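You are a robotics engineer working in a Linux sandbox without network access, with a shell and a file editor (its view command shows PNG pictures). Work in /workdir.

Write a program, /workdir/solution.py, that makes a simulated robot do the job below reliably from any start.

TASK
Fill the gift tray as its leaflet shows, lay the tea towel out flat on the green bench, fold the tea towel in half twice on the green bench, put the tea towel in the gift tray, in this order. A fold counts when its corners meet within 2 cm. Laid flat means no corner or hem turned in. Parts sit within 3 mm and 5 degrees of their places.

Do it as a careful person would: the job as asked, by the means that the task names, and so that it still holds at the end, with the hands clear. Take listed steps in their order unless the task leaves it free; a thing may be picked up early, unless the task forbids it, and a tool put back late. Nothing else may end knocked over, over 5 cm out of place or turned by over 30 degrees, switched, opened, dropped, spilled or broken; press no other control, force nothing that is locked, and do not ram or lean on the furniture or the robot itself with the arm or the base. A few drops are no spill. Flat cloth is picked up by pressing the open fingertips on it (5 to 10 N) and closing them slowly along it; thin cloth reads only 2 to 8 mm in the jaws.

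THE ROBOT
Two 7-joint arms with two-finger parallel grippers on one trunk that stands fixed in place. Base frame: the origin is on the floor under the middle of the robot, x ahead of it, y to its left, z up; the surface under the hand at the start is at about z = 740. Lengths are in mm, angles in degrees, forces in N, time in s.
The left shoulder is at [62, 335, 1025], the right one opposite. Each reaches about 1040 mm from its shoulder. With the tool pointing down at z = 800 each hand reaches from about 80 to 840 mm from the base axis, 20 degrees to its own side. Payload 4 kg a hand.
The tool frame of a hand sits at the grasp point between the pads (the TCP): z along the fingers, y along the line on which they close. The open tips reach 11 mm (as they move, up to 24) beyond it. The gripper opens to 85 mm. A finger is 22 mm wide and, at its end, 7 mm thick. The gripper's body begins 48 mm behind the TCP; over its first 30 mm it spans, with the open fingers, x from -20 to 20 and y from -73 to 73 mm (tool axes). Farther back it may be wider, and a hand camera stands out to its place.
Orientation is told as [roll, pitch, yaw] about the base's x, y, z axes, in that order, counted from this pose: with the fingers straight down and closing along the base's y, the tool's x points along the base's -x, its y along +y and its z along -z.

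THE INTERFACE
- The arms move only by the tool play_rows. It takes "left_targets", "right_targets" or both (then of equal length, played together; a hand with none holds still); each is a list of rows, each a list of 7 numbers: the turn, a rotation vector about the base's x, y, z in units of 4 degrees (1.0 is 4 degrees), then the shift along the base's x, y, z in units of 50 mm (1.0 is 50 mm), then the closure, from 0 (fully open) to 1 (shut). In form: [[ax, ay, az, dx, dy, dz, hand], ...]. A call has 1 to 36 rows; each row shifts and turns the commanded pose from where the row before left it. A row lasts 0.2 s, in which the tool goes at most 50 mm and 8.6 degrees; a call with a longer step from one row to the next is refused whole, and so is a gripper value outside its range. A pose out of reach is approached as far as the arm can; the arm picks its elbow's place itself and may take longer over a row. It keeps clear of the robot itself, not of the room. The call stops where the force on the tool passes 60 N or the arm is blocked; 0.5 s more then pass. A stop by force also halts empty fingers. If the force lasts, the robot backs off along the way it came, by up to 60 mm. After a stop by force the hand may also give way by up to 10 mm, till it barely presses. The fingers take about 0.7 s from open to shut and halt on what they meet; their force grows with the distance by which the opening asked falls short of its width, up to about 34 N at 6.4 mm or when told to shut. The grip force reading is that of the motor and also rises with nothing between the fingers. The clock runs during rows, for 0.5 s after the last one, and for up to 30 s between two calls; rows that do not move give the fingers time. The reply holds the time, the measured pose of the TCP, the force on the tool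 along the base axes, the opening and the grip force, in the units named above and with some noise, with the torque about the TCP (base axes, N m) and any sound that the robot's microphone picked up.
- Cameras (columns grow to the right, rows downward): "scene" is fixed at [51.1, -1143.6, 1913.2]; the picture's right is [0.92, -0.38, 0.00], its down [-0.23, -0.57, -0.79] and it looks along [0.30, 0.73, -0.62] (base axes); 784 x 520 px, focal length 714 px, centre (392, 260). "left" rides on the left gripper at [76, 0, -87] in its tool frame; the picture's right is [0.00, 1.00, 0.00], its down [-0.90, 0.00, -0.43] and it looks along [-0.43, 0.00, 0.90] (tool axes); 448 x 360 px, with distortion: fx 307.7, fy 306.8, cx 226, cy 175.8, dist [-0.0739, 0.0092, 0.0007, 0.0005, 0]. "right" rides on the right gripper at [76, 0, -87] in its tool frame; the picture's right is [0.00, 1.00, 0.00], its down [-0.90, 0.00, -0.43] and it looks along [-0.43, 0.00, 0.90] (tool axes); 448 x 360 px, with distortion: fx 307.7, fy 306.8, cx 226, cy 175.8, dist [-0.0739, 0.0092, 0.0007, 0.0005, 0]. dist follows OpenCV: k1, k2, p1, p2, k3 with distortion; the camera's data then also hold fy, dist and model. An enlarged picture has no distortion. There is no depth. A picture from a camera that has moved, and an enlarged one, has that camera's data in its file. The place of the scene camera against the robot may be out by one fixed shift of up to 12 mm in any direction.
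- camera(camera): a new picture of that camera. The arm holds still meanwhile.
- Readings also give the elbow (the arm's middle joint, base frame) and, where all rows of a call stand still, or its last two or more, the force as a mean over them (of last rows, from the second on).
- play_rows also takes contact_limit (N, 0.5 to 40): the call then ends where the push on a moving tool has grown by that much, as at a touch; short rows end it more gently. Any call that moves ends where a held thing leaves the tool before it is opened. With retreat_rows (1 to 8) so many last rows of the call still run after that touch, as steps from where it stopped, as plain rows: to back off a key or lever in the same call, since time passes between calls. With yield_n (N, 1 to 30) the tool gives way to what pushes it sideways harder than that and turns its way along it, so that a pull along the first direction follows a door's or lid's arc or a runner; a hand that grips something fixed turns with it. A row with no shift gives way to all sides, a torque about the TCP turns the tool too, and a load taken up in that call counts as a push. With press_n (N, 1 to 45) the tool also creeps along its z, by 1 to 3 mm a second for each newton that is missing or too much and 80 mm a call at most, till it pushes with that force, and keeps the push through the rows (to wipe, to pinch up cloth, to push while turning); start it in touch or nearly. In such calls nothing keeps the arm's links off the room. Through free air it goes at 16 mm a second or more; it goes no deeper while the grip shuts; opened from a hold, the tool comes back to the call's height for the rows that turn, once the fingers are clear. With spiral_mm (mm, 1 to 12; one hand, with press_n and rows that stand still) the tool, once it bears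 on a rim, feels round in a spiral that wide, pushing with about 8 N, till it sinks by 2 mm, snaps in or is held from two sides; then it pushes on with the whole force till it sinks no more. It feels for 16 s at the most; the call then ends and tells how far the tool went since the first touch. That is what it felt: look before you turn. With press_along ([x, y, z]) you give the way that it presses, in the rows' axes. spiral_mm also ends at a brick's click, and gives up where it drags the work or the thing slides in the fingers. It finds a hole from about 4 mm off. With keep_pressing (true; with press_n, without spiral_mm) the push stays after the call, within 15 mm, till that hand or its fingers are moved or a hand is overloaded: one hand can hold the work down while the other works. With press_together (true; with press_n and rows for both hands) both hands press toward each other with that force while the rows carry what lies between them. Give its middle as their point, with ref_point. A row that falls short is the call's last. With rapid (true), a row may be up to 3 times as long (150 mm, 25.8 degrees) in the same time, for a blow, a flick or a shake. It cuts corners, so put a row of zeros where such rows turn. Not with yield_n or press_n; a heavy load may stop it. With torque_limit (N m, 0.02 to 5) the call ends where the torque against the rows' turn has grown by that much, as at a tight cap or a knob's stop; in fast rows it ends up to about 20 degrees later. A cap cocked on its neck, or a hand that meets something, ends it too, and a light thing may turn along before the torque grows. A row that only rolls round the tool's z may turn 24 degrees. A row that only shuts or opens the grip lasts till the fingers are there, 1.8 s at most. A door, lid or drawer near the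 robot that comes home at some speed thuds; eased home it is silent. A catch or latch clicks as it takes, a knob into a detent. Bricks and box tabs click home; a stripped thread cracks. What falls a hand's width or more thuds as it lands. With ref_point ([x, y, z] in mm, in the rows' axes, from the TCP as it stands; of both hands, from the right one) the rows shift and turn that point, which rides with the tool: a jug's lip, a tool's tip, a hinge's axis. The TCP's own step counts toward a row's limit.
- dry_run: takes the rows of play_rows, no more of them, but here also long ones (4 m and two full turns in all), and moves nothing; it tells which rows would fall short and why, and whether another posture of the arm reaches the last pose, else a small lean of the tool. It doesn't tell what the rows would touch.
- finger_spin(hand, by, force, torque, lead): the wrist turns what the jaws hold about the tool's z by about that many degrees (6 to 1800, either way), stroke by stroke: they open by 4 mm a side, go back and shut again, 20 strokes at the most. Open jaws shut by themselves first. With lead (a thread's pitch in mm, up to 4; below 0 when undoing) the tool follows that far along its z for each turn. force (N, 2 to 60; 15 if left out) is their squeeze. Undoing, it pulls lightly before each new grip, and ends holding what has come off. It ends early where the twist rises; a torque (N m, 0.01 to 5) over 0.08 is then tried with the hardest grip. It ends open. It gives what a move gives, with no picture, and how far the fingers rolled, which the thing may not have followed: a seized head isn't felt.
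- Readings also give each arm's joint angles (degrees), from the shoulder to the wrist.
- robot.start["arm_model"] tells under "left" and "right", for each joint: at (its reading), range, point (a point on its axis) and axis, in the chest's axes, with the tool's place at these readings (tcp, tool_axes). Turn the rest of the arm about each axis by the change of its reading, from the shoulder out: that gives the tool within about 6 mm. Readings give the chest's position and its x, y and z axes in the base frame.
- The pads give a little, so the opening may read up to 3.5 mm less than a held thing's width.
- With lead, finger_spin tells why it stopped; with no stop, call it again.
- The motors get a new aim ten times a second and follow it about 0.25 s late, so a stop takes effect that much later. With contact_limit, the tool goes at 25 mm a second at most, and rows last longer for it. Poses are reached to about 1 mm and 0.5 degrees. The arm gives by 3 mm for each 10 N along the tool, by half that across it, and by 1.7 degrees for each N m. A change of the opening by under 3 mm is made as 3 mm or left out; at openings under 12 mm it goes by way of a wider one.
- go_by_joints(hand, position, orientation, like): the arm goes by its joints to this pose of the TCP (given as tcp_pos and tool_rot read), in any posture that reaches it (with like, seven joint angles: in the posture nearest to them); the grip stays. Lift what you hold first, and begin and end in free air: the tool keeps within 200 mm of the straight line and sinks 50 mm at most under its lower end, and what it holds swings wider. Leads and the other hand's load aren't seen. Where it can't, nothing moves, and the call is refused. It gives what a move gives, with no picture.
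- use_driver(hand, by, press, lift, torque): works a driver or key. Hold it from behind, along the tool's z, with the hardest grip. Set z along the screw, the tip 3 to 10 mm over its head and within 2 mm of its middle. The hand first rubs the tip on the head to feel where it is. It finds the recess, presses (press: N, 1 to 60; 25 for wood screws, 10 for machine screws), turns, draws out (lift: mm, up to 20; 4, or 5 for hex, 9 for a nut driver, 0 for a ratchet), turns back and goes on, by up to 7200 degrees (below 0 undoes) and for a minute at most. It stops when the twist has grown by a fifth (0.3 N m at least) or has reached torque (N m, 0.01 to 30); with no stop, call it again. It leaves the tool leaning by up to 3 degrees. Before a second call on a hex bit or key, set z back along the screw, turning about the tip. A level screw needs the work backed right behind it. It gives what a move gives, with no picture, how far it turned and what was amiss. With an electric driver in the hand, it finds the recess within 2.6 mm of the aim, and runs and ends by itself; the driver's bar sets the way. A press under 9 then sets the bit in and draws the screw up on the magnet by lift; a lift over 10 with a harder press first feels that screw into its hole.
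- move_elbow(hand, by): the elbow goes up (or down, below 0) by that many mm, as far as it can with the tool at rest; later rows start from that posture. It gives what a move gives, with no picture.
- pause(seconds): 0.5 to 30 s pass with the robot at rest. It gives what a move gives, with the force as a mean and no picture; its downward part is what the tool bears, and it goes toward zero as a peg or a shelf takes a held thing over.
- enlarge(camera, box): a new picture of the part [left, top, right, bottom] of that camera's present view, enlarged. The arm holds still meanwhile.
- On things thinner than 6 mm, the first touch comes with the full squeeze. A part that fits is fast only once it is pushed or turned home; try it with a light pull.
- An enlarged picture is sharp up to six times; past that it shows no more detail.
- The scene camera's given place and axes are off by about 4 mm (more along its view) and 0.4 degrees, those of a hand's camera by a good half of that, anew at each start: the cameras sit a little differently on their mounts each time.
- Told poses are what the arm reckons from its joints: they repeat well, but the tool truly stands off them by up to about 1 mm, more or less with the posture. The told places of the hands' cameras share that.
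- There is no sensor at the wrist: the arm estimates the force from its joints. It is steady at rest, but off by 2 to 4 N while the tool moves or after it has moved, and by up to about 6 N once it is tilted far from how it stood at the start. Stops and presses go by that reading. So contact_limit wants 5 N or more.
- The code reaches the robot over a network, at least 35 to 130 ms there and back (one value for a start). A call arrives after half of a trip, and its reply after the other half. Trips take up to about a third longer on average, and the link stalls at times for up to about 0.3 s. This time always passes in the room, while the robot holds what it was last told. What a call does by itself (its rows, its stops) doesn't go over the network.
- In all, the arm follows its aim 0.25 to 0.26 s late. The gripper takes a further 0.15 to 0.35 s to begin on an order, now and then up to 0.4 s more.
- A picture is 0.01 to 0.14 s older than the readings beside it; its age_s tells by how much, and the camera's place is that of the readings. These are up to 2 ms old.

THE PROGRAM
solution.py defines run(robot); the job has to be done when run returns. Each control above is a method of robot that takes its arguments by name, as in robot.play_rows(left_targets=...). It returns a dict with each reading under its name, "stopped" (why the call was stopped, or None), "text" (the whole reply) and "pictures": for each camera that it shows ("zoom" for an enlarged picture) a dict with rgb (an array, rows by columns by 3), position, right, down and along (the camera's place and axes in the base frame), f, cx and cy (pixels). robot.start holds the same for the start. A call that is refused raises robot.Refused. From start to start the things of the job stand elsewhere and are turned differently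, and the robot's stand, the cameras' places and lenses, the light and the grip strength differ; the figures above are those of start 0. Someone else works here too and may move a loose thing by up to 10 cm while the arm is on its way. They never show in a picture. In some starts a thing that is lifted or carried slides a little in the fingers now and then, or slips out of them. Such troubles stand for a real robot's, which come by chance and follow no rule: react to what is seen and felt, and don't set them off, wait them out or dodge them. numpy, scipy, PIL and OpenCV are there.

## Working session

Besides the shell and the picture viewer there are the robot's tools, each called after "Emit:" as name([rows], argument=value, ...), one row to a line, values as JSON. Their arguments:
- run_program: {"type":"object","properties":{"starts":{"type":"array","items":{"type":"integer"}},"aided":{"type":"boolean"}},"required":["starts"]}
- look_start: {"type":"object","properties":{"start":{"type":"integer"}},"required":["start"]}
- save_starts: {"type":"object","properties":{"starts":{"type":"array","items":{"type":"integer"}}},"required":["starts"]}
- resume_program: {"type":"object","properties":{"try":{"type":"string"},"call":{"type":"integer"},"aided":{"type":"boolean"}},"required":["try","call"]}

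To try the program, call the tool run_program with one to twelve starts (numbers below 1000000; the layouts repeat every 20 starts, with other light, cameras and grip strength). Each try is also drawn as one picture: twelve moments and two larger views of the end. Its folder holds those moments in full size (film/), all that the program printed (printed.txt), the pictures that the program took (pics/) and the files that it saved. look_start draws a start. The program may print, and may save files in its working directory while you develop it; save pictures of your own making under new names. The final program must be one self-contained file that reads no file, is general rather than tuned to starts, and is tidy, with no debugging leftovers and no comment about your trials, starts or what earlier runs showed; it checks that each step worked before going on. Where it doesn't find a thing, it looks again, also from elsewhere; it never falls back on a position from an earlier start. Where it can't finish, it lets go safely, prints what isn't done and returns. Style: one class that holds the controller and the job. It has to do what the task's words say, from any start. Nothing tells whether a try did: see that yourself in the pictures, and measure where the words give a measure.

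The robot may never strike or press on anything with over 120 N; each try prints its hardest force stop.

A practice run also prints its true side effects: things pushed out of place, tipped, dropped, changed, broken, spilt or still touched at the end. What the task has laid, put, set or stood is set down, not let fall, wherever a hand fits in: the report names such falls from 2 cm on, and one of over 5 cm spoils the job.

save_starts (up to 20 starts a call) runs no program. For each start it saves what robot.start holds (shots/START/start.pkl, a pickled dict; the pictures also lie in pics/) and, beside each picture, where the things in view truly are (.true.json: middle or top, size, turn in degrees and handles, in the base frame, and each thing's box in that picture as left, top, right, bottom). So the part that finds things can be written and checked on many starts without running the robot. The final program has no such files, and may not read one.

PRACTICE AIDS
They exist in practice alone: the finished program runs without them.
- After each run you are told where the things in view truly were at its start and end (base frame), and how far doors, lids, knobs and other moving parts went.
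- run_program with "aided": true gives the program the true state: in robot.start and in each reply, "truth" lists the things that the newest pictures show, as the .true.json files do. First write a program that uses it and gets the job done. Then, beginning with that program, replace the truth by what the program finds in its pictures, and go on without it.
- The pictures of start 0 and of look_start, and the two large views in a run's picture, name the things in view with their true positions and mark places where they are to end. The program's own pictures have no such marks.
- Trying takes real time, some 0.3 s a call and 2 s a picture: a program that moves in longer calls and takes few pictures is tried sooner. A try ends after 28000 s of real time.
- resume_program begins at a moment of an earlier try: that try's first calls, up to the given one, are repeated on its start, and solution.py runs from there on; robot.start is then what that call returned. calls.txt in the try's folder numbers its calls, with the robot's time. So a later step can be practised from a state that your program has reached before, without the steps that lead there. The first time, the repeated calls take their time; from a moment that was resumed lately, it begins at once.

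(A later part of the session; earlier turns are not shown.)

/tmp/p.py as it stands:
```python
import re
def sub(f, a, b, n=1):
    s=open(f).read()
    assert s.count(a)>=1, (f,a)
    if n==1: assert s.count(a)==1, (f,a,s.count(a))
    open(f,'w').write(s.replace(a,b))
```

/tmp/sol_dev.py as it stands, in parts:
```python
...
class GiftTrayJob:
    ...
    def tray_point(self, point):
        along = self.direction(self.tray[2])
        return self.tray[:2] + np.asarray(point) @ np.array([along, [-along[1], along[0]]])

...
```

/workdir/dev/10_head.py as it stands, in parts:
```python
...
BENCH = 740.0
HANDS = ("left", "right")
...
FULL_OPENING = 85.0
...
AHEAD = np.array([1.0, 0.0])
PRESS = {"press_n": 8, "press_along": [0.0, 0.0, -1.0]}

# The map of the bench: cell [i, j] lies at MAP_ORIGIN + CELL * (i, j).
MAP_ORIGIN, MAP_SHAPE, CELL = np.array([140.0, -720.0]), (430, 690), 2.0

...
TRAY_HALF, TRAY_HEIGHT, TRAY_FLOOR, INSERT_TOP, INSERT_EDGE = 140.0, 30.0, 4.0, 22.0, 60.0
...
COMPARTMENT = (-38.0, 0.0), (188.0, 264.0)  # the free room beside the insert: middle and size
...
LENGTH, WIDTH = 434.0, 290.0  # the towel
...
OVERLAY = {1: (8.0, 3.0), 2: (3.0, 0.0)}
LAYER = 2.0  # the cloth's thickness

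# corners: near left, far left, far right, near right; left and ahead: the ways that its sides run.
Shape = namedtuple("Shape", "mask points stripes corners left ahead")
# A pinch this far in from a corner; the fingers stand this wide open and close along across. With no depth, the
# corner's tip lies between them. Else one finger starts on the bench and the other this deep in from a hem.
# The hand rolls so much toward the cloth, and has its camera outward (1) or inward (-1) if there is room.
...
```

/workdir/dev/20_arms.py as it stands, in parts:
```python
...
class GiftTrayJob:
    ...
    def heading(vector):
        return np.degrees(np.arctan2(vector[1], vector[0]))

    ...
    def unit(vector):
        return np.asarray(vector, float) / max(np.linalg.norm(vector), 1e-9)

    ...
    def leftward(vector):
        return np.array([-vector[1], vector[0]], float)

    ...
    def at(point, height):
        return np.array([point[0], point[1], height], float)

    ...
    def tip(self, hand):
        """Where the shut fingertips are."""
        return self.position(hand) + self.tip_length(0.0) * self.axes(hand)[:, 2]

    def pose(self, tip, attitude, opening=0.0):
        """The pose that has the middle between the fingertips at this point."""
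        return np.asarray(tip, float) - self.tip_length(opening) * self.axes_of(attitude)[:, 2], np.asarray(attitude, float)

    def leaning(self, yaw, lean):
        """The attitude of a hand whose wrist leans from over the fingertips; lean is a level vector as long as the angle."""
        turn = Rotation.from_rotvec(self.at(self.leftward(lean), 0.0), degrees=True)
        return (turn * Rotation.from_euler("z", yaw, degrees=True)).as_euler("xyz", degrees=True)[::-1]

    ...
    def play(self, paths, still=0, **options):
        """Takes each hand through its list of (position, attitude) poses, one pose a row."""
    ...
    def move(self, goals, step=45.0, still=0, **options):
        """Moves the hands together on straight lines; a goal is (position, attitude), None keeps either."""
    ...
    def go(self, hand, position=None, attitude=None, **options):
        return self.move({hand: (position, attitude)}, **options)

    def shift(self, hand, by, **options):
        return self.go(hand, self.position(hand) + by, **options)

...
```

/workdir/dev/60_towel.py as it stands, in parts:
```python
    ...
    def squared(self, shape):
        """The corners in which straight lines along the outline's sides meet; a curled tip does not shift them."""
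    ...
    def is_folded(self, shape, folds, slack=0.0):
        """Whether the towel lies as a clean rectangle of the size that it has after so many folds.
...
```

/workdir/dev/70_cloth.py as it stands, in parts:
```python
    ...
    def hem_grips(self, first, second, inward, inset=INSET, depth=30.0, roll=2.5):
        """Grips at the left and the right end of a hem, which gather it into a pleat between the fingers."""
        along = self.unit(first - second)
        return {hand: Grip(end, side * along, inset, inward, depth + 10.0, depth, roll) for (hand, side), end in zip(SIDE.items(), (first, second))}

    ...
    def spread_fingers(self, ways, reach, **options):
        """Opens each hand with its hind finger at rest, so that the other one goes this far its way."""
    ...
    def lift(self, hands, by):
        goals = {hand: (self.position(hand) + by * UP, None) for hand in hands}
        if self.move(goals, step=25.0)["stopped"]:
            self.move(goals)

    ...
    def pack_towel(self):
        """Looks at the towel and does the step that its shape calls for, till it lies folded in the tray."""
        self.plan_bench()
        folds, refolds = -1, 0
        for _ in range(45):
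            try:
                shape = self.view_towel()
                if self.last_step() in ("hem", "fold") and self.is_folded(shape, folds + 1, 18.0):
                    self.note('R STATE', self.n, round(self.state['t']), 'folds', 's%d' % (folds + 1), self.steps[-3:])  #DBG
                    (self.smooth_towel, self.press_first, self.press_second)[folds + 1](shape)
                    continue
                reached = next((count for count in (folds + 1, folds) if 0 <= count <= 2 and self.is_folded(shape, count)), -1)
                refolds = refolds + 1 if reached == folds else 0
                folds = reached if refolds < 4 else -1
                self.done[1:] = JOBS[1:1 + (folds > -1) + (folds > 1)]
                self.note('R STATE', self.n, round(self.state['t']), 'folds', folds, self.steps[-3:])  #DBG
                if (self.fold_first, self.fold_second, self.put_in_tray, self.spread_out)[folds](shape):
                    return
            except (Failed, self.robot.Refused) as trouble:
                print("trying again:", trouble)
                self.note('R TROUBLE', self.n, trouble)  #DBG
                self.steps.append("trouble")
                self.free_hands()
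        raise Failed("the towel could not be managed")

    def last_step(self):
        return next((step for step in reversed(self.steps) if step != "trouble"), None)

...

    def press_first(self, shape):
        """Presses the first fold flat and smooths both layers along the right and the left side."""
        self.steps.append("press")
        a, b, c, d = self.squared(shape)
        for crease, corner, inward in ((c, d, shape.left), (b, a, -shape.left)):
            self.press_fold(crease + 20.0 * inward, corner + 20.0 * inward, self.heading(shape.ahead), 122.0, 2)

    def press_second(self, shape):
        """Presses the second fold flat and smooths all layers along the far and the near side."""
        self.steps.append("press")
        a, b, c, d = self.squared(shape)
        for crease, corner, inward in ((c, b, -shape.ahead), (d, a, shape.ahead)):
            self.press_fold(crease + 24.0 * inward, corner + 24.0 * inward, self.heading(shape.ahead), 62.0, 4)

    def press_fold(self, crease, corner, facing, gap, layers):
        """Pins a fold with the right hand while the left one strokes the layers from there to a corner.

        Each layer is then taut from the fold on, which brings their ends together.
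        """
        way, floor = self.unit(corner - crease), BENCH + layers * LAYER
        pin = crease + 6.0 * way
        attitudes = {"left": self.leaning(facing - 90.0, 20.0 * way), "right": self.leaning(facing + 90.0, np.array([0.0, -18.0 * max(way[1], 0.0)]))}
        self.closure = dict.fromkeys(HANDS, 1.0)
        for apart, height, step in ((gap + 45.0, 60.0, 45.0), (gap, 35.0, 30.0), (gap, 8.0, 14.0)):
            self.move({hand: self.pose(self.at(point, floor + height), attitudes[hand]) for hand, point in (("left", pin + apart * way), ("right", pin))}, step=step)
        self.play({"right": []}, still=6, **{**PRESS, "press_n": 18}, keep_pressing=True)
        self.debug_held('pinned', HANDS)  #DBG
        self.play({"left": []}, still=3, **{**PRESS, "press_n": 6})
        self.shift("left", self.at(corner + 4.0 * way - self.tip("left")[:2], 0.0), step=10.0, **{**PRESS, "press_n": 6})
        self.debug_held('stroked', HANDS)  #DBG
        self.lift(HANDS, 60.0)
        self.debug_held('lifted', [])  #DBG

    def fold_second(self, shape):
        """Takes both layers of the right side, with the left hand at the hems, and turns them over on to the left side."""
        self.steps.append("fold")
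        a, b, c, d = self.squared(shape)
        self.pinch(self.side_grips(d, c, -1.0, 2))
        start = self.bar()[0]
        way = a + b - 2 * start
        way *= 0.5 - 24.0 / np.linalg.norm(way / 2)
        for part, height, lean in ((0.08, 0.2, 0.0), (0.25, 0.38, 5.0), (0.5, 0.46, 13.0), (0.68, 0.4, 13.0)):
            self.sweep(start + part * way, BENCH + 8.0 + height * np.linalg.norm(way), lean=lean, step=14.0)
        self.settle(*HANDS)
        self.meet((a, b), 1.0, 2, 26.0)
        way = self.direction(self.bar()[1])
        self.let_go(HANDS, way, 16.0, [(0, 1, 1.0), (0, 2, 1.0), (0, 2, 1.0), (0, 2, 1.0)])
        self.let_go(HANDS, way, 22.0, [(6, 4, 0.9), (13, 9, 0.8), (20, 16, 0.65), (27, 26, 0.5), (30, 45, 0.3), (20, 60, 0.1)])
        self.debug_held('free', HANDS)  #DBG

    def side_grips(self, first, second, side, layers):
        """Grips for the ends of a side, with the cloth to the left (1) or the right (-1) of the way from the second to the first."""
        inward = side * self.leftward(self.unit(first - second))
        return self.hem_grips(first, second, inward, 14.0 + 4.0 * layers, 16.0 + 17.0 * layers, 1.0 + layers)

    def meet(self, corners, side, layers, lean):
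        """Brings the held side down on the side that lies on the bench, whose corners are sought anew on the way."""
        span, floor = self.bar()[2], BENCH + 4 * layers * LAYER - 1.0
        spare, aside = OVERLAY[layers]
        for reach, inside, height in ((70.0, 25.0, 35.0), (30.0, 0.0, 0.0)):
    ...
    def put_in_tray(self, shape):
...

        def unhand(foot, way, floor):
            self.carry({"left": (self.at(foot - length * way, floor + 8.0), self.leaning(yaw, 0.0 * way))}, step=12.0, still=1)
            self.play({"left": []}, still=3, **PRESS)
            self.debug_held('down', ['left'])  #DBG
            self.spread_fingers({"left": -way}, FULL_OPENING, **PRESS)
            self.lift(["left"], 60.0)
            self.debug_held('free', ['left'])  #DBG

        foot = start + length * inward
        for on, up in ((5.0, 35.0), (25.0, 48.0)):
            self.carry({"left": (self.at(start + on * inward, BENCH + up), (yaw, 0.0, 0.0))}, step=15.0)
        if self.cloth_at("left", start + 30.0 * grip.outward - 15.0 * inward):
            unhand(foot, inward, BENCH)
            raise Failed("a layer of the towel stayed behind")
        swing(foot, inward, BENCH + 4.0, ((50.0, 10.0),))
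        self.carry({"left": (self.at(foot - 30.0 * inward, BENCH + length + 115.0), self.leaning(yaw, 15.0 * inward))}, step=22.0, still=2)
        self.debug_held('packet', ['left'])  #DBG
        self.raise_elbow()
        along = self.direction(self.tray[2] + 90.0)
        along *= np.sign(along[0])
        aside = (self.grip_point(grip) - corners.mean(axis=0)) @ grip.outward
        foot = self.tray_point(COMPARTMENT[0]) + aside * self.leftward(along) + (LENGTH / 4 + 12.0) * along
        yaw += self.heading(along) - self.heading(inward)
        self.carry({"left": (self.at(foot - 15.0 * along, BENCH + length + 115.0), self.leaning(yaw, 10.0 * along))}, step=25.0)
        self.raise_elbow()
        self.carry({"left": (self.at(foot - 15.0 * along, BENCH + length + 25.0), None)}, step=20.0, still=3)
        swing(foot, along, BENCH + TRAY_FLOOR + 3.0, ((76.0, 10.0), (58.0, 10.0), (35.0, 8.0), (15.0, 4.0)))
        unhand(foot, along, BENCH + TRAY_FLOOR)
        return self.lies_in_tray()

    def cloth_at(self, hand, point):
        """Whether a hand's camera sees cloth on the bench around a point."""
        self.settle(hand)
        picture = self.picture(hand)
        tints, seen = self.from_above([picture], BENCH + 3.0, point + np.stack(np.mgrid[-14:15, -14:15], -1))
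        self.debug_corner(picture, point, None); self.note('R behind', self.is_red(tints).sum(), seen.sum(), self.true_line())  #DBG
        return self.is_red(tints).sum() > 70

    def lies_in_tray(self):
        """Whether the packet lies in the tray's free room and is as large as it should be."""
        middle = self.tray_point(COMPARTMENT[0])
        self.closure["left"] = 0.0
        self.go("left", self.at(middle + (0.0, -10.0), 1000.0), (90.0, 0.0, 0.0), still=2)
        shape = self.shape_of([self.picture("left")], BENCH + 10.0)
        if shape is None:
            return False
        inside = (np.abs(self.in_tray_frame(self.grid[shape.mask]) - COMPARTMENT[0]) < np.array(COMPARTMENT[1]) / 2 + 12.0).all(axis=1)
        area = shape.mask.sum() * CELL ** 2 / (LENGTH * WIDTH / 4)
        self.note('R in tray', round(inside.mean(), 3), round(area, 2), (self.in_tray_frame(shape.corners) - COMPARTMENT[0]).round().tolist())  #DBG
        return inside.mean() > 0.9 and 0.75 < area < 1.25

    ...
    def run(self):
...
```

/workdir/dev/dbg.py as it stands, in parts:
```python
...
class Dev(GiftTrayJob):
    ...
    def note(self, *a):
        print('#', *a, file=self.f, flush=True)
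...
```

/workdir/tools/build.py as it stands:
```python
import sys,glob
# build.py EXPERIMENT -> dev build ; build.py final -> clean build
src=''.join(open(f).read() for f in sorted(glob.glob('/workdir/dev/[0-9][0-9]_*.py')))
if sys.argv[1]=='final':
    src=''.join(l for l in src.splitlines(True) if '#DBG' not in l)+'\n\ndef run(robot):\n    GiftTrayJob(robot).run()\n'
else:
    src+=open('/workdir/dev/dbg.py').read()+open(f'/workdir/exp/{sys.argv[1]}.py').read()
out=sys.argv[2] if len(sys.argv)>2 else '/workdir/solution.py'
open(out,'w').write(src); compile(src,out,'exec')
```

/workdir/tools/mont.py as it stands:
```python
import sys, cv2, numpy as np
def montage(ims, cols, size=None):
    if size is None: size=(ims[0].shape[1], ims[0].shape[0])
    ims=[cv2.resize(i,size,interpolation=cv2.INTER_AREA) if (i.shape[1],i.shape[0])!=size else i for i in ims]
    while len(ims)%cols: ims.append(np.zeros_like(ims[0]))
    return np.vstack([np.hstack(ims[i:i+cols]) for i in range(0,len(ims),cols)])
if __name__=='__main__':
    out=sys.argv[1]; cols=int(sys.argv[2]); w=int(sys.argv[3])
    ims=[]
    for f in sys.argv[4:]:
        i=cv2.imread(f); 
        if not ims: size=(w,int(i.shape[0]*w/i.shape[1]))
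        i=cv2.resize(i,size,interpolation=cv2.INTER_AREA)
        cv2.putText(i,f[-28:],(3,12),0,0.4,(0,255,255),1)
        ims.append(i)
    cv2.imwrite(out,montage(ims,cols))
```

```bash
cd /workdir; python3 tools/offs.py 089; grep -E 'R (meet|folded|TROUBLE|STATE)|real time' runs/089_start7/log.txt | cut -c1-170; grep -E "press_n': (18|6)" runs/089_start7/log.txt | cut -c1-190; grep -o 'top [0-9]*' runs/089_start7/log.txt | tr '\n' ' '; ls runs/089_start7 | grep jpg | tr '\n' ' '
```

```text
rt7 --- state s0
rt7 --- state 0
   pinched [7.6, 2.4]
   down     [405, 84, 760] +[-36, 16, -16]   [380, -189, 763] +[-14, -6, -12]
   free     [381, 91, 751] +[-16, 10, -10]   [363, -187, 742] +[2, -9, 0]
   view     [381, 91, 751] +[-16, 10, -10]   [363, -187, 742] +[2, -9, 0]
rt7 --- state s1
   pinned   [381, 91, 751] +[-16, 10, -10]   [363, -188, 742] +[2, -9, 0]
   stroked  [381, 91, 751] +[-16, 10, -10]   [360, -187, 741] +[4, -10, -1]
   lifted   [381, 91, 751] +[-16, 10, -10]   [362, -187, 743] +[3, -10, 0]
   pinned   [382, 93, 750] +[-16, 9, -9]   [363, -186, 742] +[4, -10, 1]
   stroked  [370, 101, 748] +[-1, 2, -7]   [363, -186, 742] +[3, -10, 1]
   lifted   [370, 101, 748] +[-1, 2, -7]   [363, -186, 742] +[3, -10, 1]
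   view     [370, 101, 748] +[-1, 2, -7]   [363, -186, 742] +[3, -10, 1]
rt7 --- state 1
   pinched  [4.3, 7.6] [[369, -153, 744], [369, 98, 748], [366, 99, 741], [372, -153, 749]]
   down      [[370, 61, 758], [369, 102, 749], [366, 103, 741], [372, 63, 762]]
   free      [[371, 105, 751], [369, 104, 749], [366, 104, 741], [368, 93, 752]]
   view      [[371, 105, 751], [369, 104, 749], [366, 104, 741], [368, 93, 752]]
rt7 --- state s2
   pinned    [[371, 104, 751], [369, 104, 750], [366, 104, 741], [368, 93, 752]]
   stroked   [[363, 111, 752], [362, 110, 750], [359, 109, 741], [364, 100, 752]]
   lifted    [[363, 111, 752], [362, 110, 750], [359, 109, 741], [364, 100, 752]]
   pinned    [[363, 111, 752], [362, 110, 750], [359, 109, 741], [364, 100, 752]]
   stroked   [[392, 165, 769], [397, 165, 760], [382, 166, 741], [389, 159, 772]]
   lifted    [[390, 164, 766], [396, 165, 759], [382, 166, 741], [387, 162, 767]]
   view      [[390, 164, 766], [396, 165, 759], [382, 166, 741], [387, 162, 767]]
   END       [[390, 164, 766], [396, 165, 759], [382, 166, 741], [387, 162, 767]]
# R folded? 0 [431. 288. 436. 289.] gaps [6. 7. 3. 3.] 1.007 [1.0, 1.0, 1.0, 1.0]
# R STATE 4 378 folds s0 ['diagonal', 'hem']
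# R folded? 0 [434. 288. 436. 291.] gaps [6. 3. 2. 2.] 1.01 [1.0, 1.0, 1.0, 1.0]
# R STATE 16 393 folds 0 ['diagonal', 'hem', 'smooth']
# R meet [[371.0, 101.0], [365.0, -195.0]] [-74.  24.] [-80.  18.]
# R meet [[371.0, 101.0], [365.0, -198.0]] [-34.   4.] [-17.  -6.]
# R folded? 1 [303. 213. 300. 213.] gaps [4. 1. 2. 1.] 1.015 [0.93, 0.98, 0.99, 0.99]
# R STATE 52 447 folds s1 ['hem', 'smooth', 'fold']
# R folded? 1 [300. 215. 299. 213.] gaps [3. 2. 1. 1.] 1.014 [0.99, 0.99, 1.0, 0.99]
# R STATE 80 474 folds 1 ['smooth', 'fold', 'press']
# R meet [[365.0, 108.0], [583.0, 104.0]] [-0. 60.] [-4. 58.]
# R meet [[365.0, 108.0], [583.0, 104.0]] [ 1. 12.] [ 0. 11.]
# R folded? 2 [151. 213. 148. 218.] gaps [4. 1. 2. 1.] 1.022 [0.97, 0.99, 1.0, 1.0]
# R STATE 112 516 folds s2 ['fold', 'press', 'fold']
# real time 607
[56 t455] {'press_n': 18, 'press_along': [0.0, 0.0, -1.0], 'keep_pressing': True} R p[575.3 -180.9 766.1] a[90 0 0] F[-3.3 -3.0 17.8] o0.0 g17.6 j3=-26 j7=-128 ey=-331 
[59 t456] {'press_n': 6, 'press_along': [0.0, 0.0, -1.0]} L p[442.6 -179.3 766.3] a[-90 0 20] F[2.1 0.2 3.1] o0.0 g19.8 j3=20 j7=-153 ey=-1 
[60 t458] {'press_n': 6, 'press_along': [0.0, 0.0, -1.0]} L p[356.8 -178.6 765.4] a[-90 0 21] F[6.0 0.3 6.0] o0.0 g20.8 j3=24 j7=-160 ey=-4 
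[68 t465] {'press_n': 18, 'press_along': [0.0, 0.0, -1.0], 'keep_pressing': True} R p[574.9 81.3 765.8] a[90 0 0] F[-3.9 -3.7 17.2] o0.0 g18.1 j3=-24 j7=-140 ey=-148 
[71 t467] {'press_n': 6, 'press_along': [0.0, 0.0, -1.0]} L p[441.9 82.5 768.3] a[-90 0 20] F[3.4 -1.3 1.1] o0.0 g19.6 j3=20 j7=-134 ey=111 
[72 t469] {'press_n': 6, 'press_along': [0.0, 0.0, -1.0]} L p[354.0 84.6 763.7] a[-90 0 20] F[2.2 0.0 3.1] o0.0 g20.6 j3=25 j7=-138 ey=85 
[116 t522] {'press_n': 18, 'press_along': [0.0, 0.0, -1.0], 'keep_pressing': True} R p[557.5 -46.6 765.9] a[89 -18 0] F[-5.8 -2.7 18.0] o0.0 g20.1 j3=-23 j7=-113 ey=-293 
[119 t523] {'press_n': 6, 'press_along': [0.0, 0.0, -1.0]} L p[555.8 31.2 771.0] a[-91 -20 0] F[1.4 -0.6 1.4] o0.0 g20.4 j3=12 j7=-78 ey=183 
[120 t526] {'press_n': 6, 'press_along': [0.0, 0.0, -1.0]} L p[556.6 112.4 768.0] a[-91 -20 0] F[1.1 -2.1 7.0] o0.0 g19.7 j3=10 j7=-68 ey=234 
[128 t532] {'press_n': 18, 'press_along': [0.0, 0.0, -1.0], 'keep_pressing': True} R p[387.5 -44.6 766.0] a[89 -18 0] F[-5.3 -4.1 19.4] o0.0 g19.8 j3=-23 j7=-119 ey=-269 
[131 t533] {'press_n': 6, 'press_along': [0.0, 0.0, -1.0]} L p[388.6 33.7 775.3] a[-91 -20 0] F[1.2 -1.0 2.2] o0.0 g20.1 j3=1 j7=-68 ey=203 
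[132 t536] {'press_n': 6, 'press_along': [0.0, 0.0, -1.0]} L p[391.6 118.3 770.4] a[-91 -20 0] F[0.7 -0.4 3.1] o0.0 g20.2 j3=-3 j7=-53 ey=269 
top 750 top 748 top 748 top 759 top 1216 top 764 top 757 top 757 top 757 top 757 top 757 top 757 top 749 top 750 top 750 top 764 top 775 top 761 top 761 top 760 top 770 top 772 top 772 top 775 top 769 top 769 top 769 001_shape.jpg 002_ironed.jpg 003_ironed.jpg 004_shape.jpg 005_corner.jpg 006_corner.jpg 007_pinched.jpg 008_pinched.jpg 009_corner.jpg 010_corner.jpg 011_corner.jpg 012_corner.jpg 013_down.jpg 014_down.jpg 015_free.jpg 016_free.jpg 017_shape.jpg 018_pinned.jpg 019_pinned.jpg 020_stroked.jpg 021_stroked.jpg 022_pinned.jpg 023_pinned.jpg 024_stroked.jpg 025_stroked.jpg 026_shape.jpg 027_corner.jpg 028_corner.jpg 029_pinched.jpg 030_pinched.jpg 031_corner.jpg 032_corner.jpg 033_corner.jpg 034_corner.jpg 035_down.jpg 036_down.jpg 037_free.jpg 038_free.jpg 039_shape.jpg 040_pinned.jpg 041_pinned.jpg 042_stroked.jpg 043_stroked.jpg 044_pinned.jpg 045_pinned.jpg 046_stroked.jpg 047_stroked.jpg 048_shape.jpg 
```

```bash
cd /workdir && python3 tools/mont.py view/a.png 4 400 runs/089_start7/0{15,22,23,24,25,26,37,39,40,41,42,43,44,45,46,48}_*.jpg
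```

```text
(no output)
```

View /workdir/view/a.png

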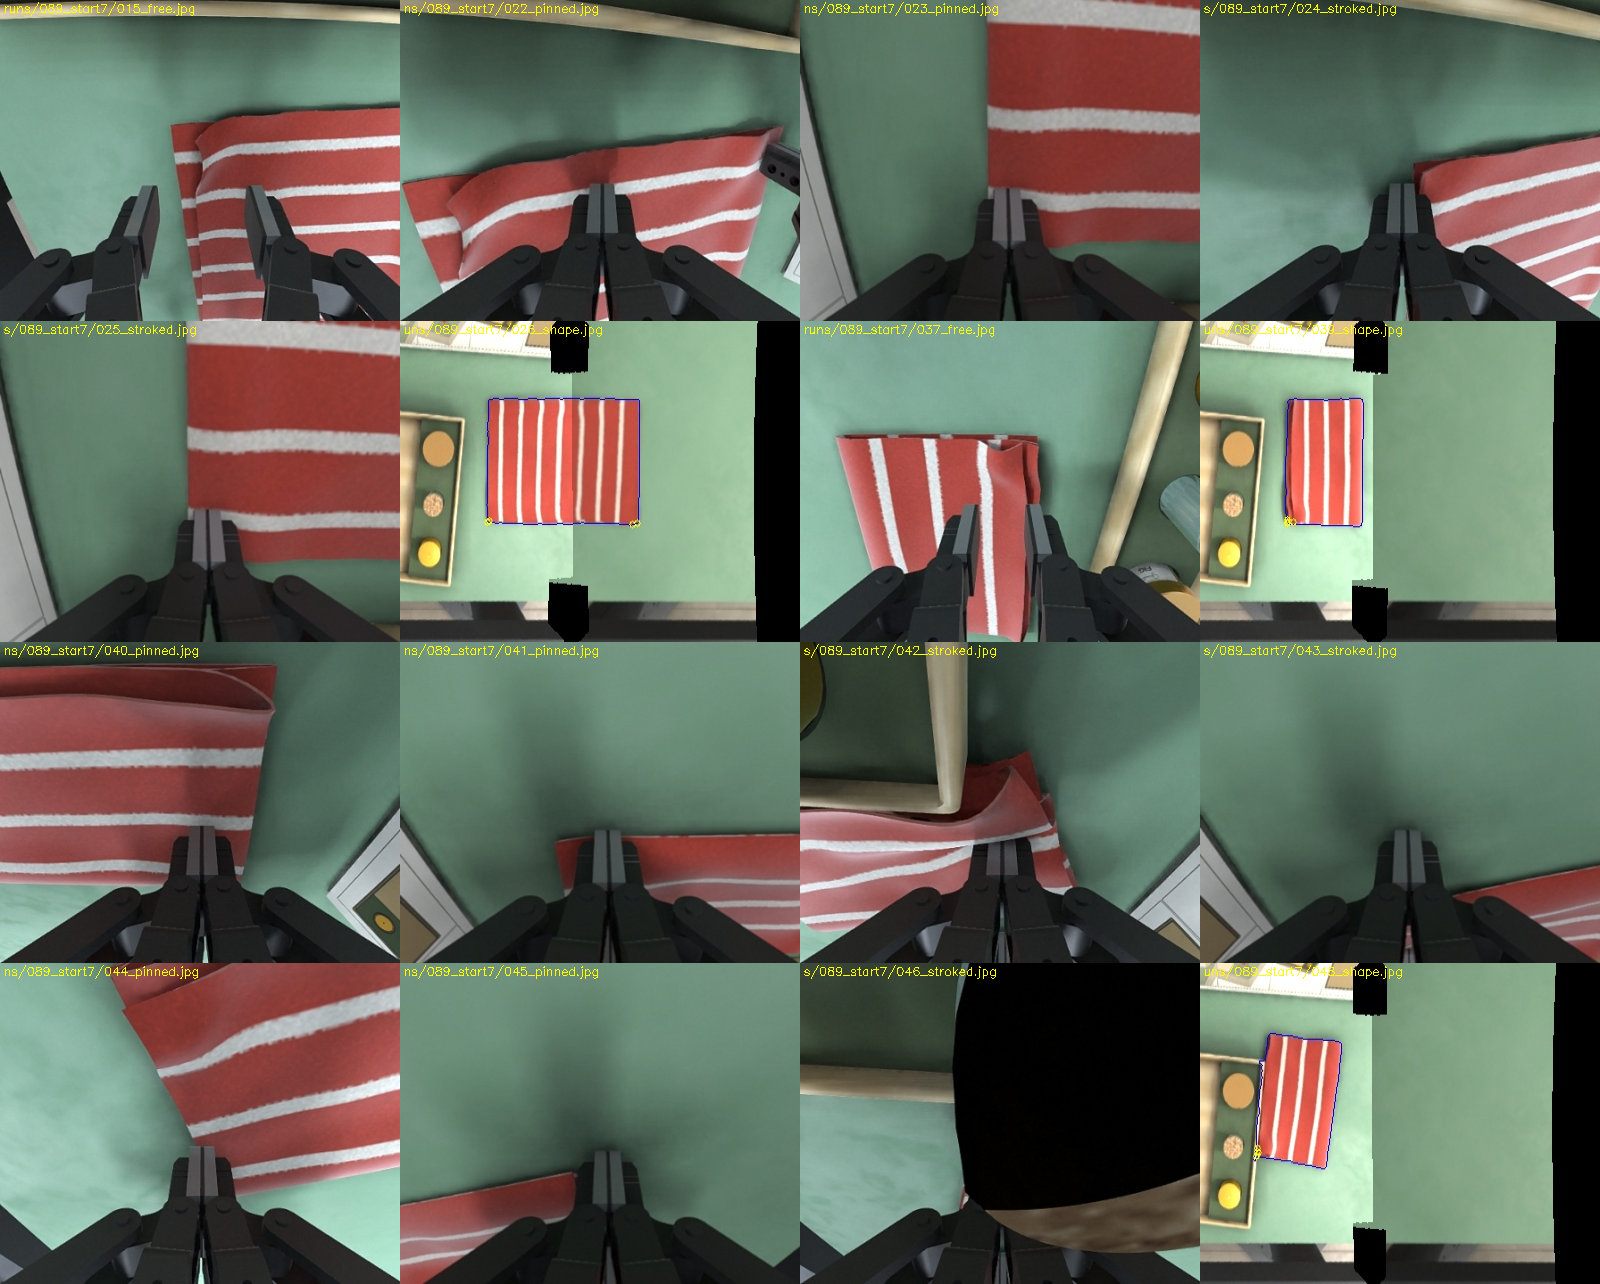

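```bash
cd /workdir && grep -h 'R in tray' runs/087_*/log.txt runs/088*/log.txt; python3 - <<'E'
import glob,re,json,numpy as np
E
python3 tools/mont.py view/a.png 4 400 runs/087_start139/09{1,2,3}_*.jpg runs/087_start147/09{1,2,3}_*.jpg runs/087_start149/09{3,4,5}_*.jpg runs/087_start151/09{4,5,6}_*.jpg
```

```text
# R in tray 1.0 0.99 [[-63.0, -76.0], [-87.0, 93.0], [65.0, 120.0], [80.0, -85.0]]
# R in tray 0.969 1.18 [[-77.0, -82.0], [-113.0, 122.0], [103.0, 144.0], [59.0, -29.0]]
# R in tray 0.996 1.03 [[88.0, 56.0], [97.0, -106.0], [-52.0, -145.0], [-77.0, 81.0]]
# R in tray 0.992 1.09 [[-76.0, -85.0], [-111.0, 120.0], [42.0, 133.0], [65.0, -97.0]]
# R in tray 1.0 1.17 [[-76.0, -83.0], [-92.0, 131.0], [64.0, 130.0], [73.0, -93.0]]
# R in tray 1.0 1.05 [[-69.0, -76.0], [-91.0, 113.0], [59.0, 133.0], [78.0, -94.0]]
# R in tray 1.0 1.16 [[-74.0, -84.0], [-86.0, 119.0], [69.0, 144.0], [81.0, -87.0]]
```

View /workdir/view/a.png

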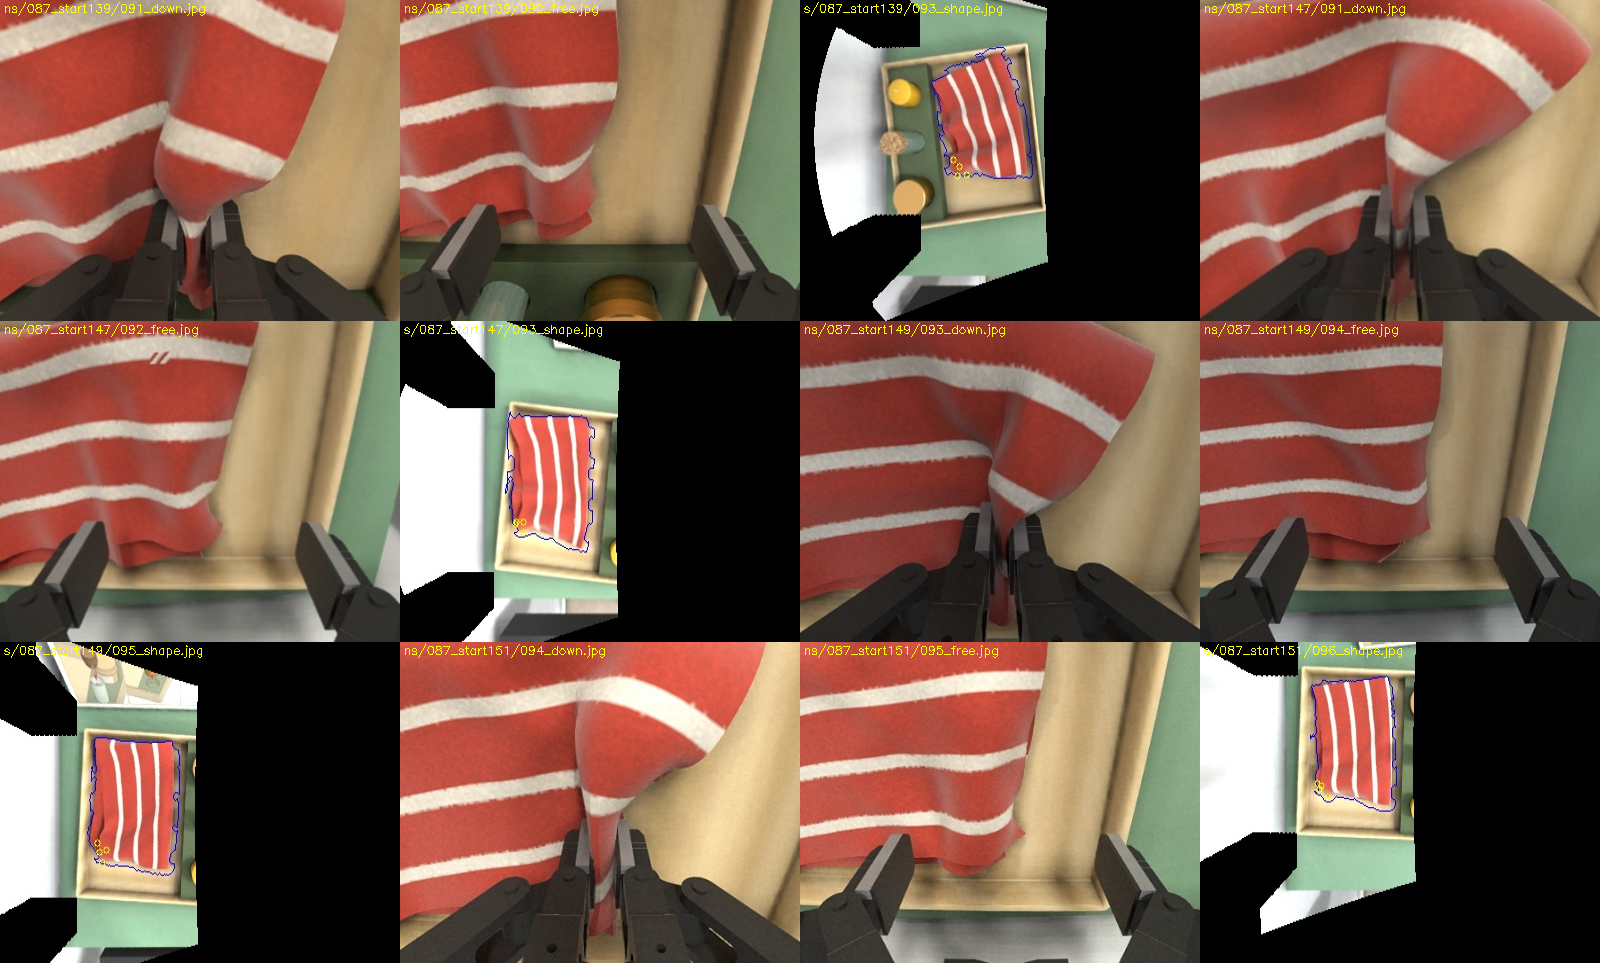

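```bash
cd /workdir && python3 - <<'E'
exec(open('/tmp/p.py').read())
f='dev/70_cloth.py'
s=open(f).read()
i=s.index('    def press_first(self, shape):'); k=s.index('    def fold_second(self, shape):')
s=s[:i]+'''    def press_first(self, shape):
        """Presses the first fold flat and smooths both layers along the right and the left side."""
        self.steps.append("press")
        a, b, c, d = self.squared(shape)
        for crease, corner, inward in ((c, d, shape.left), (b, a, -shape.left)):
            self.press_fold(crease + 20.0 * inward, corner + 20.0 * inward, self.heading(shape.ahead), STROKES[1])

    def press_second(self, shape):
        """Presses the second fold flat and smooths all layers along the far and the near side."""
        self.steps.append("press")
        a, b, c, d = self.squared(shape)
        for crease, corner, inward in ((c, b, -shape.ahead), (d, a, shape.ahead)):
            self.press_fold(crease + 25.0 * inward, corner + 25.0 * inward, self.heading(shape.ahead), STROKES[2])

    def press_fold(self, crease, corner, facing, stroke):
        """Pins a fold with the right hand while the left one strokes the layers from there to a corner.

        Each layer is then taut from the fold on, which brings their ends together.
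        """
        way = self.unit(corner - crease)
        pin = crease + stroke.inset * way
        attitudes = {"left": self.leaning(facing - 90.0, 20.0 * way), "right": self.leaning(facing + 90.0, -stroke.pin_lean * way)}
        self.closure = dict.fromkeys(HANDS, 1.0)
        for apart, height, step in ((stroke.gap + 45.0, 60.0, 45.0), (stroke.gap, 35.0, 30.0), (stroke.gap, 5.0, 15.0)):
            self.move({hand: self.pose(self.at(point, BENCH + stroke.thickness + height), attitudes[hand])
                       for hand, point in (("left", pin + apart * way), ("right", pin))}, step=step)
        self.play({"right": []}, still=5, **PIN)
        self.debug_held('pinned', ['right'])  #DBG
        self.play({"left": []}, still=4, **LIGHT_PRESS)
        end = self.pose(self.at(corner + 4.0 * way, self.tip("left")[2]), self.leaning(facing - 90.0, stroke.end_lean * way))
        self.go("left", *end, step=10.0, **LIGHT_PRESS)
        self.lift(HANDS, 60.0)
        self.debug_held('lifted', ['left'])  #DBG

'''+s[k:]
open(f,'w').write(s)
sub(f,'''        def unhand(foot, way, floor):''','''        def unhand(foot, way, floor, width):''')
sub(f,'''self.spread_fingers({"left": -way}, FULL_OPENING, **PRESS)''','''self.spread_fingers({"left": -way}, width, **PRESS)''')
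sub(f,'''unhand(foot, inward, BENCH)''','''unhand(foot, inward, BENCH, FULL_OPENING)''')
sub(f,'''        foot = self.tray_point(COMPARTMENT[0]) + aside * self.leftward(along) + (LENGTH / 4 + 12.0) * along
''','''        far_side = self.tray_point(COMPARTMENT[0]) + (LENGTH / 4 - 22.0) * along
        foot = far_side + (aside - 7.0) * self.leftward(along)
''')
sub(f,'''        unhand(foot, along, BENCH + TRAY_FLOOR)
''','''        unhand(foot, along, BENCH + TRAY_FLOOR, 46.0)
        self.draw_taut(far_side - 25.0 * along + 15.0 * self.leftward(along), 38.0 * along, yaw)
''')
sub(f,'''    def cloth_at(self, hand, point):''','''    def draw_taut(self, point, by, yaw):
        """Drags the packet in the tray by its far side, which pulls the pleat of the grip out of its layers."""
        self.closure["left"] = 1.0
        for height, step in ((70.0, 35.0), (4 * LAYER + 5.0, 16.0)):
            self.go("left", *self.pose(self.at(point, BENCH + TRAY_FLOOR + height), (yaw, 0.0, 0.0)), step=step)
        self.play({"left": []}, still=4, **PRESS)
        self.shift("left", self.at(by, 0.0), step=6.0, still=1, **PRESS)
        self.lift(["left"], 70.0)
        self.debug_held('drawn', ['left'])  #DBG

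    def cloth_at(self, hand, point):''')
f='dev/10_head.py'
sub(f,'''PRESS = {"press_n": 8, "press_along": [0.0, 0.0, -1.0]}
''','''PRESS = {"press_n": 8, "press_along": [0.0, 0.0, -1.0]}
LIGHT_PRESS = {**PRESS, "press_n": 6}
PIN = {**PRESS, "press_n": 18, "keep_pressing": True}
''')
sub(f,'''LAYER = 2.0  # the cloth's thickness
''','''LAYER = 2.0  # the cloth's thickness

# Smoothing after the first and the second fold: the pin stands this far in from the fold, and the stroke begins a gap from the pin.
Stroke = namedtuple("Stroke", "thickness inset gap pin_lean end_lean")
STROKES = {1: Stroke(2 * LAYER, 7.0, 122.0, 0.0, 20.0), 2: Stroke(4 * LAYER, 20.0, 54.0, 18.0, 6.0)}
''')
E
sed -n '/def put_in_tray/,/def lies_in_tray/p' dev/70_cloth.py; cat dev/50_fill.py | head -150
```

```text
    def put_in_tray(self, shape):
        """Takes the packet by all four layers of its near side, and lays it down in the free room like a card."""
        self.steps.append("tray")
        a, _, _, d = corners = self.squared(shape)
        inward = -self.leftward(self.unit(a - d))
        grip = Grip(a, self.unit(a - d), 45.0, inward, 82.0, 72.0, 4.0, -1.0)
        self.park("right")
        self.pinch({"left": grip})
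        start, yaw, length = self.tip("left")[:2], self.upright("left")[0], LENGTH / 2 - grip.depth + 2.0

        def swing(foot, way, floor, stops):
            for angle, lean in stops:
                out, up = (length - 4.0) * self.direction(angle)
                self.carry({"left": (self.at(foot - out * way, floor + up), self.leaning(yaw, lean * way))}, step=18.0)

        def unhand(foot, way, floor, width):
            self.carry({"left": (self.at(foot - length * way, floor + 8.0), self.leaning(yaw, 0.0 * way))}, step=12.0, still=1)
            self.play({"left": []}, still=3, **PRESS)
            self.debug_held('down', ['left'])  #DBG
            self.spread_fingers({"left": -way}, width, **PRESS)
            self.lift(["left"], 60.0)
            self.debug_held('free', ['left'])  #DBG

        foot = start + length * inward
        for on, up in ((5.0, 35.0), (25.0, 48.0)):
            self.carry({"left": (self.at(start + on * inward, BENCH + up), (yaw, 0.0, 0.0))}, step=15.0)
        if self.cloth_at("left", start + 30.0 * grip.outward - 15.0 * inward):
            unhand(foot, inward, BENCH, FULL_OPENING)
            raise Failed("a layer of the towel stayed behind")
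        swing(foot, inward, BENCH + 4.0, ((50.0, 10.0),))
        self.carry({"left": (self.at(foot - 30.0 * inward, BENCH + length + 115.0), self.leaning(yaw, 15.0 * inward))}, step=22.0, still=2)
        self.debug_held('packet', ['left'])  #DBG
        self.raise_elbow()
        along = self.direction(self.tray[2] + 90.0)
        along *= np.sign(along[0])
        aside = (self.grip_point(grip) - corners.mean(axis=0)) @ grip.outward
        far_side = self.tray_point(COMPARTMENT[0]) + (LENGTH / 4 - 22.0) * along
        foot = far_side + (aside - 7.0) * self.leftward(along)
        yaw += self.heading(along) - self.heading(inward)
        self.carry({"left": (self.at(foot - 15.0 * along, BENCH + length + 115.0), self.leaning(yaw, 10.0 * along))}, step=25.0)
        self.raise_elbow()
        self.carry({"left": (self.at(foot - 15.0 * along, BENCH + length + 25.0), None)}, step=20.0, still=3)
        swing(foot, along, BENCH + TRAY_FLOOR + 3.0, ((76.0, 10.0), (58.0, 10.0), (35.0, 8.0), (15.0, 4.0)))
        unhand(foot, along, BENCH + TRAY_FLOOR, 46.0)
        self.draw_taut(far_side - 25.0 * along + 15.0 * self.leftward(along), 38.0 * along, yaw)
        return self.lies_in_tray()

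    def draw_taut(self, point, by, yaw):
        """Drags the packet in the tray by its far side, which pulls the pleat of the grip out of its layers."""
        self.closure["left"] = 1.0
        for height, step in ((70.0, 35.0), (4 * LAYER + 5.0, 16.0)):
            self.go("left", *self.pose(self.at(point, BENCH + TRAY_FLOOR + height), (yaw, 0.0, 0.0)), step=step)
        self.play({"left": []}, still=4, **PRESS)
        self.shift("left", self.at(by, 0.0), step=6.0, still=1, **PRESS)
        self.lift(["left"], 70.0)
        self.debug_held('drawn', ['left'])  #DBG

    def cloth_at(self, hand, point):
        """Whether a hand's camera sees cloth on the bench around a point."""
        self.settle(hand)
        picture = self.picture(hand)
        tints, seen = self.from_above([picture], BENCH + 3.0, point + np.stack(np.mgrid[-14:15, -14:15], -1))
        self.debug_corner(picture, point, None); self.note('R behind', self.is_red(tints).sum(), seen.sum(), self.true_line())  #DBG
        return self.is_red(tints).sum() > 70

    def lies_in_tray(self):

    # ------------------------------------------------------------------ filling the tray

    def fill_tray(self):
        self.take_stock()
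        for name, well, under in STEPS:
            for _ in range(5):
                if self.fit_part(name, well, under):
                    break
                self.take_stock()
            else:
                raise Failed(f"the {name} is not in its place")

    def take_stock(self):
        """Finds the tray and the parts that are still to be put in."""
        pictures = self.survey()
        if self.tray is None:
            raise Failed("the gift tray was not found")
        for name, well, _ in STEPS:
            if name in self.placed:
                self.places[name][:2] = self.tray_point(WELLS[well][0])
            else:
                self.places.pop(name, None)
                top = self.spot_part(name, pictures)
                if top is not None:
                    self.places[name] = top
        self.note('stock', self.tray, self.places)  #DBG

    def plan_part(self, name, goal, under):
        """The attitudes for picking a part up and for setting it down; they share one tilt."""
        part, plans = PARTS[name], []
        tip = self.tip_length(2 * part.radius)
        for tilt in (0.0, -8.0, -15.0):
            put = self.best_attitude("left", goal - part.grip * UP, tip, 2 * part.radius + 10, [tilt], (name, under))
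            if put[1] is not None:
                pick = self.best_attitude("left", self.places[name] - part.grip * UP, tip, 2 * part.radius + 20, [tilt], (name,), put[1][0])
                plans.append((min(pick[0], put[0]) + 0.1 * (pick[0] + put[0]), pick[1], put[1]))
                if plans[-1][0] > 13.0:
                    break
        merit, pick, put = max(plans + [(-np.inf, None, None)], key=lambda plan: plan[0])
        self.note('plan', name, plans)  #DBG
        if pick is None:
            raise Failed(f"the {name} is out of reach")
        return pick, put

    def grip_pose(self, name, top, attitude):
        """Where the TCP stands when the hand holds a part whose top is at this point."""
        part = PARTS[name]
        lowest = 11.0 * abs(np.sin(np.radians(attitude[1])))
        return top - (part.grip - lowest) * UP - self.tip_length(2 * part.radius) * self.axes_of(attitude)[:, 2]

    def fit_part(self, name, well, under):
        """Takes one part to its place. False when it has to be looked for again."""
        part = PARTS[name]
        if name not in self.places:
            return False
        goal = self.at(self.tray_point(WELLS[well][0]), BENCH + SEAT[name] + part.height)
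        for _ in range(3):
            plan = self.approach_part(name, goal, under)
            if plan is None:
                return False
            held = self.grasp_part(name, plan[0])
            if held is not None:
                return self.insert_part(name, well, under, goal, plan[1], held)
        return False

    def approach_part(self, name, goal, under):
        """Brings the open hand over the part, following it if it was moved. Gives the plan."""
        part = PARTS[name]
        for _ in range(4):
            pick, put = self.plan_part(name, goal, under)
            planned = self.places[name]
            hover = self.grip_pose(name, planned, pick)
            self.rise(880.0)
            self.closure["left"] = 0.0
            self.raise_elbow()
            self.travel("left", self.at(hover, max(hover[2] + 90.0, 880.0)), pick, still=2)
            top = self.spot_part(name, [self.picture("left")], planned[2] - part.height)
            if top is None:
                return None
            self.places[name] = top
            if np.linalg.norm(top - planned) < 25:
                top, share = self.fit_rings(self.picture("left", top, part.radius + 22), part.rings, top, 10.0)
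                self.note('over', name, top, share); self.true_part(name)  #DBG
                if share < 0.7:
                    return None
                self.places[name] = top
                return pick, put
        return None

    def grasp_part(self, name, attitude):
        """Goes down around the part and shuts on it. Gives its top and its axis in the tool frame."""
        part, top = PARTS[name], self.places[name]
        self.closure["left"] = 1.0 - (2 * part.radius + 20) / FULL_OPENING
        self.go("left", self.grip_pose(name, top, attitude) + (part.grip + 25) * UP, attitude, still=2)
        top, share = self.fit_rings(self.picture("left", top, part.radius + 16), part.rings, top, 5.0)
        self.note('near', name, top, share)  #DBG
        if share < 0.7:
            return None
        position = self.grip_pose(name, top, attitude)
        self.go("left", position + (part.grip + 8) * UP, attitude)
        if self.go("left", position, attitude, contact_limit=7)["stopped"]:
            return None
        self.set_opening(["left"], 2 * part.radius - 6, rows=4)
        self.set_opening(["left"], 0.0)
        self.settle("left")
        if not self.holding(name):
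            self.release(name)
            return None
        axes = self.axes("left")
        grasped = axes.T @ (top - self.position("left")) * (1.0, 0.0, 1.0)
        return grasped, self.sag(name, grasped, axes.T @ UP), axes.T @ UP

    def sag(self, name, top, axis):
        """How far the held part shows below where it was taken; its distance from the camera is left open."""
        picture = self.picture("left", self.position("left") + self.axes("left") @ top, PARTS[name].radius + 18)
        top, axis = picture["tcp"] + picture["axes"] @ top, picture["axes"] @ axis
        ways = np.array([-axis, 0.3 * self.unit(top - picture["position"])])
        seen, share = self.fit_rings(picture, PARTS[name].rings, top + 4.0 * ways[0], 8.0, ways, axis)
        self.note('sag', name, np.linalg.lstsq(ways.T, seen - top, rcond=None)[0], share); self.true_part(name)  #DBG
        return np.linalg.lstsq(ways.T, seen - top, rcond=None)[0][0]

    def release(self, name):
        """Opens just wide enough and draws the hand straight up."""
        self.load = np.zeros((0, 3))
        self.set_opening(["left"], 2 * PARTS[name].radius + 11, rows=3)
        self.settle("left")
        self.shift("left", (PARTS[name].grip + 14) * UP, step=20.0)

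    def holding(self, name):
        return abs(self.opening("left") - (2 * PARTS[name].radius - 0.7)) < 3.0 and self.state["left_gripper_force"] > 8.0

    def look_pose(self, goal, attitude, foot_above_mouth):
        """The lowest pose beside a part's place from which the camera sees past the carried part."""
        aside = self.axes_of(attitude)[:, 1]
        aside = aside * np.sign(aside[:2] @ (self.tray[:2] - goal[:2] + 1e-3))
        columns = self.obstacles(goal)
        for lift in np.arange(30.0, 120.0, 10.0) - foot_above_mouth:
            for side in (70.0, -70.0):
                look = goal + side * aside + lift * UP
                if self.reaches("left", look, attitude) and self.clearance(columns, look, attitude, self.opening("left")) > 9.0:
                    return look
        return goal + 70.0 * aside + 100.0 * UP

    def insert_part(self, name, well, under, goal, attitude, held):
        """Carries the held part over its place, lines the two up in the same camera and sets it in."""
        part = PARTS[name]
        grasped, first_sag, axis = held
        source = self.position("left"), self.attitude("left")
        across = np.cross([0.0, 1.0, 0.0], axis)
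```

```bash
cd /workdir && python3 - <<'E'
exec(open('/tmp/p.py').read())
f='dev/70_cloth.py'
sub(f,'0.75 < area < 1.25','0.75 < area < 1.4')
sub(f,'''                if self.last_step() in ("hem", "fold") and self.is_folded(shape, folds + 1, 18.0):
''','''                rough = self.last_step() in ("hem", "fold") or self.steps[-2:] == ["fold", "press"] and not self.is_folded(shape, folds + 1)
                if rough and self.is_folded(shape, folds + 1, 18.0):
''')
sub(f,'''        """Grips for the ends of a side, with the cloth to the left (1) or the right (-1) of the way from the second to the first."""
        inward = side * self.leftward(self.unit(first - second))
        return self.hem_grips(first, second, inward, 14.0 + 4.0 * layers, 16.0 + 17.0 * layers, 1.0 + layers)
''','''        """Grips for the ends of a side, with the cloth to the left (1) or the right (-1) of the way from the second to the first.

        They take in more cloth for more layers, and after a fold at which the towel was missed.
        """
        inward = side * self.leftward(self.unit(first - second))
        missed = ("fold", "trouble") in zip(self.steps[-8:], self.steps[-8:][1:])
        return self.hem_grips(first, second, inward, 14.0 + 4.0 * layers, 16.0 + 17.0 * layers + 6.0 * missed, 1.0 + layers)
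''')
E
cat > exp/all.py <<'E'
def experiment(j):
    real=j.view_towel
    class Stop(Exception): pass
    def view():
        late=time.time()-j.t0
        if late>3500 or late>3000 and j.last_step() not in ('fold','press'): raise Stop()
        return real()
    j.view_towel=view
    try: j.run()
    except Stop: pass
    j.note('R END',j.true_line())
E
python3 tools/build.py all && python3 tools/check.py | grep -v 'unused local'; sed -n '/def pack_towel/,/def spread_out/p' dev/70_cloth.py
```

```text
undefined attrs {'shots', '__dict__'}
unused methods set()
unused attrs {'quick', 'variant'}
unused globals {'closeup', 'json'}
    def pack_towel(self):
        """Looks at the towel and does the step that its shape calls for, till it lies folded in the tray."""
        self.plan_bench()
        folds, refolds = -1, 0
        for _ in range(45):
            try:
                shape = self.view_towel()
                rough = self.last_step() in ("hem", "fold") or self.steps[-2:] == ["fold", "press"] and not self.is_folded(shape, folds + 1)
                if rough and self.is_folded(shape, folds + 1, 18.0):
                    self.note('R STATE', self.n, round(self.state['t']), 'folds', 's%d' % (folds + 1), self.steps[-3:])  #DBG
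                    (self.smooth_towel, self.press_first, self.press_second)[folds + 1](shape)
                    continue
                reached = next((count for count in (folds + 1, folds) if 0 <= count <= 2 and self.is_folded(shape, count)), -1)
                refolds = refolds + 1 if reached == folds else 0
                folds = reached if refolds < 4 else -1
                self.done[1:] = JOBS[1:1 + (folds > -1) + (folds > 1)]
                self.note('R STATE', self.n, round(self.state['t']), 'folds', folds, self.steps[-3:])  #DBG
                if (self.fold_first, self.fold_second, self.put_in_tray, self.spread_out)[folds](shape):
                    return
            except (Failed, self.robot.Refused) as trouble:
                print("trying again:", trouble)
                self.note('R TROUBLE', self.n, trouble)  #DBG
                self.steps.append("trouble")
                self.free_hands()
        raise Failed("the towel could not be managed")

    def last_step(self):
        return next((step for step in reversed(self.steps) if step != "trouble"), None)

    def spread_out(self, shape):
```

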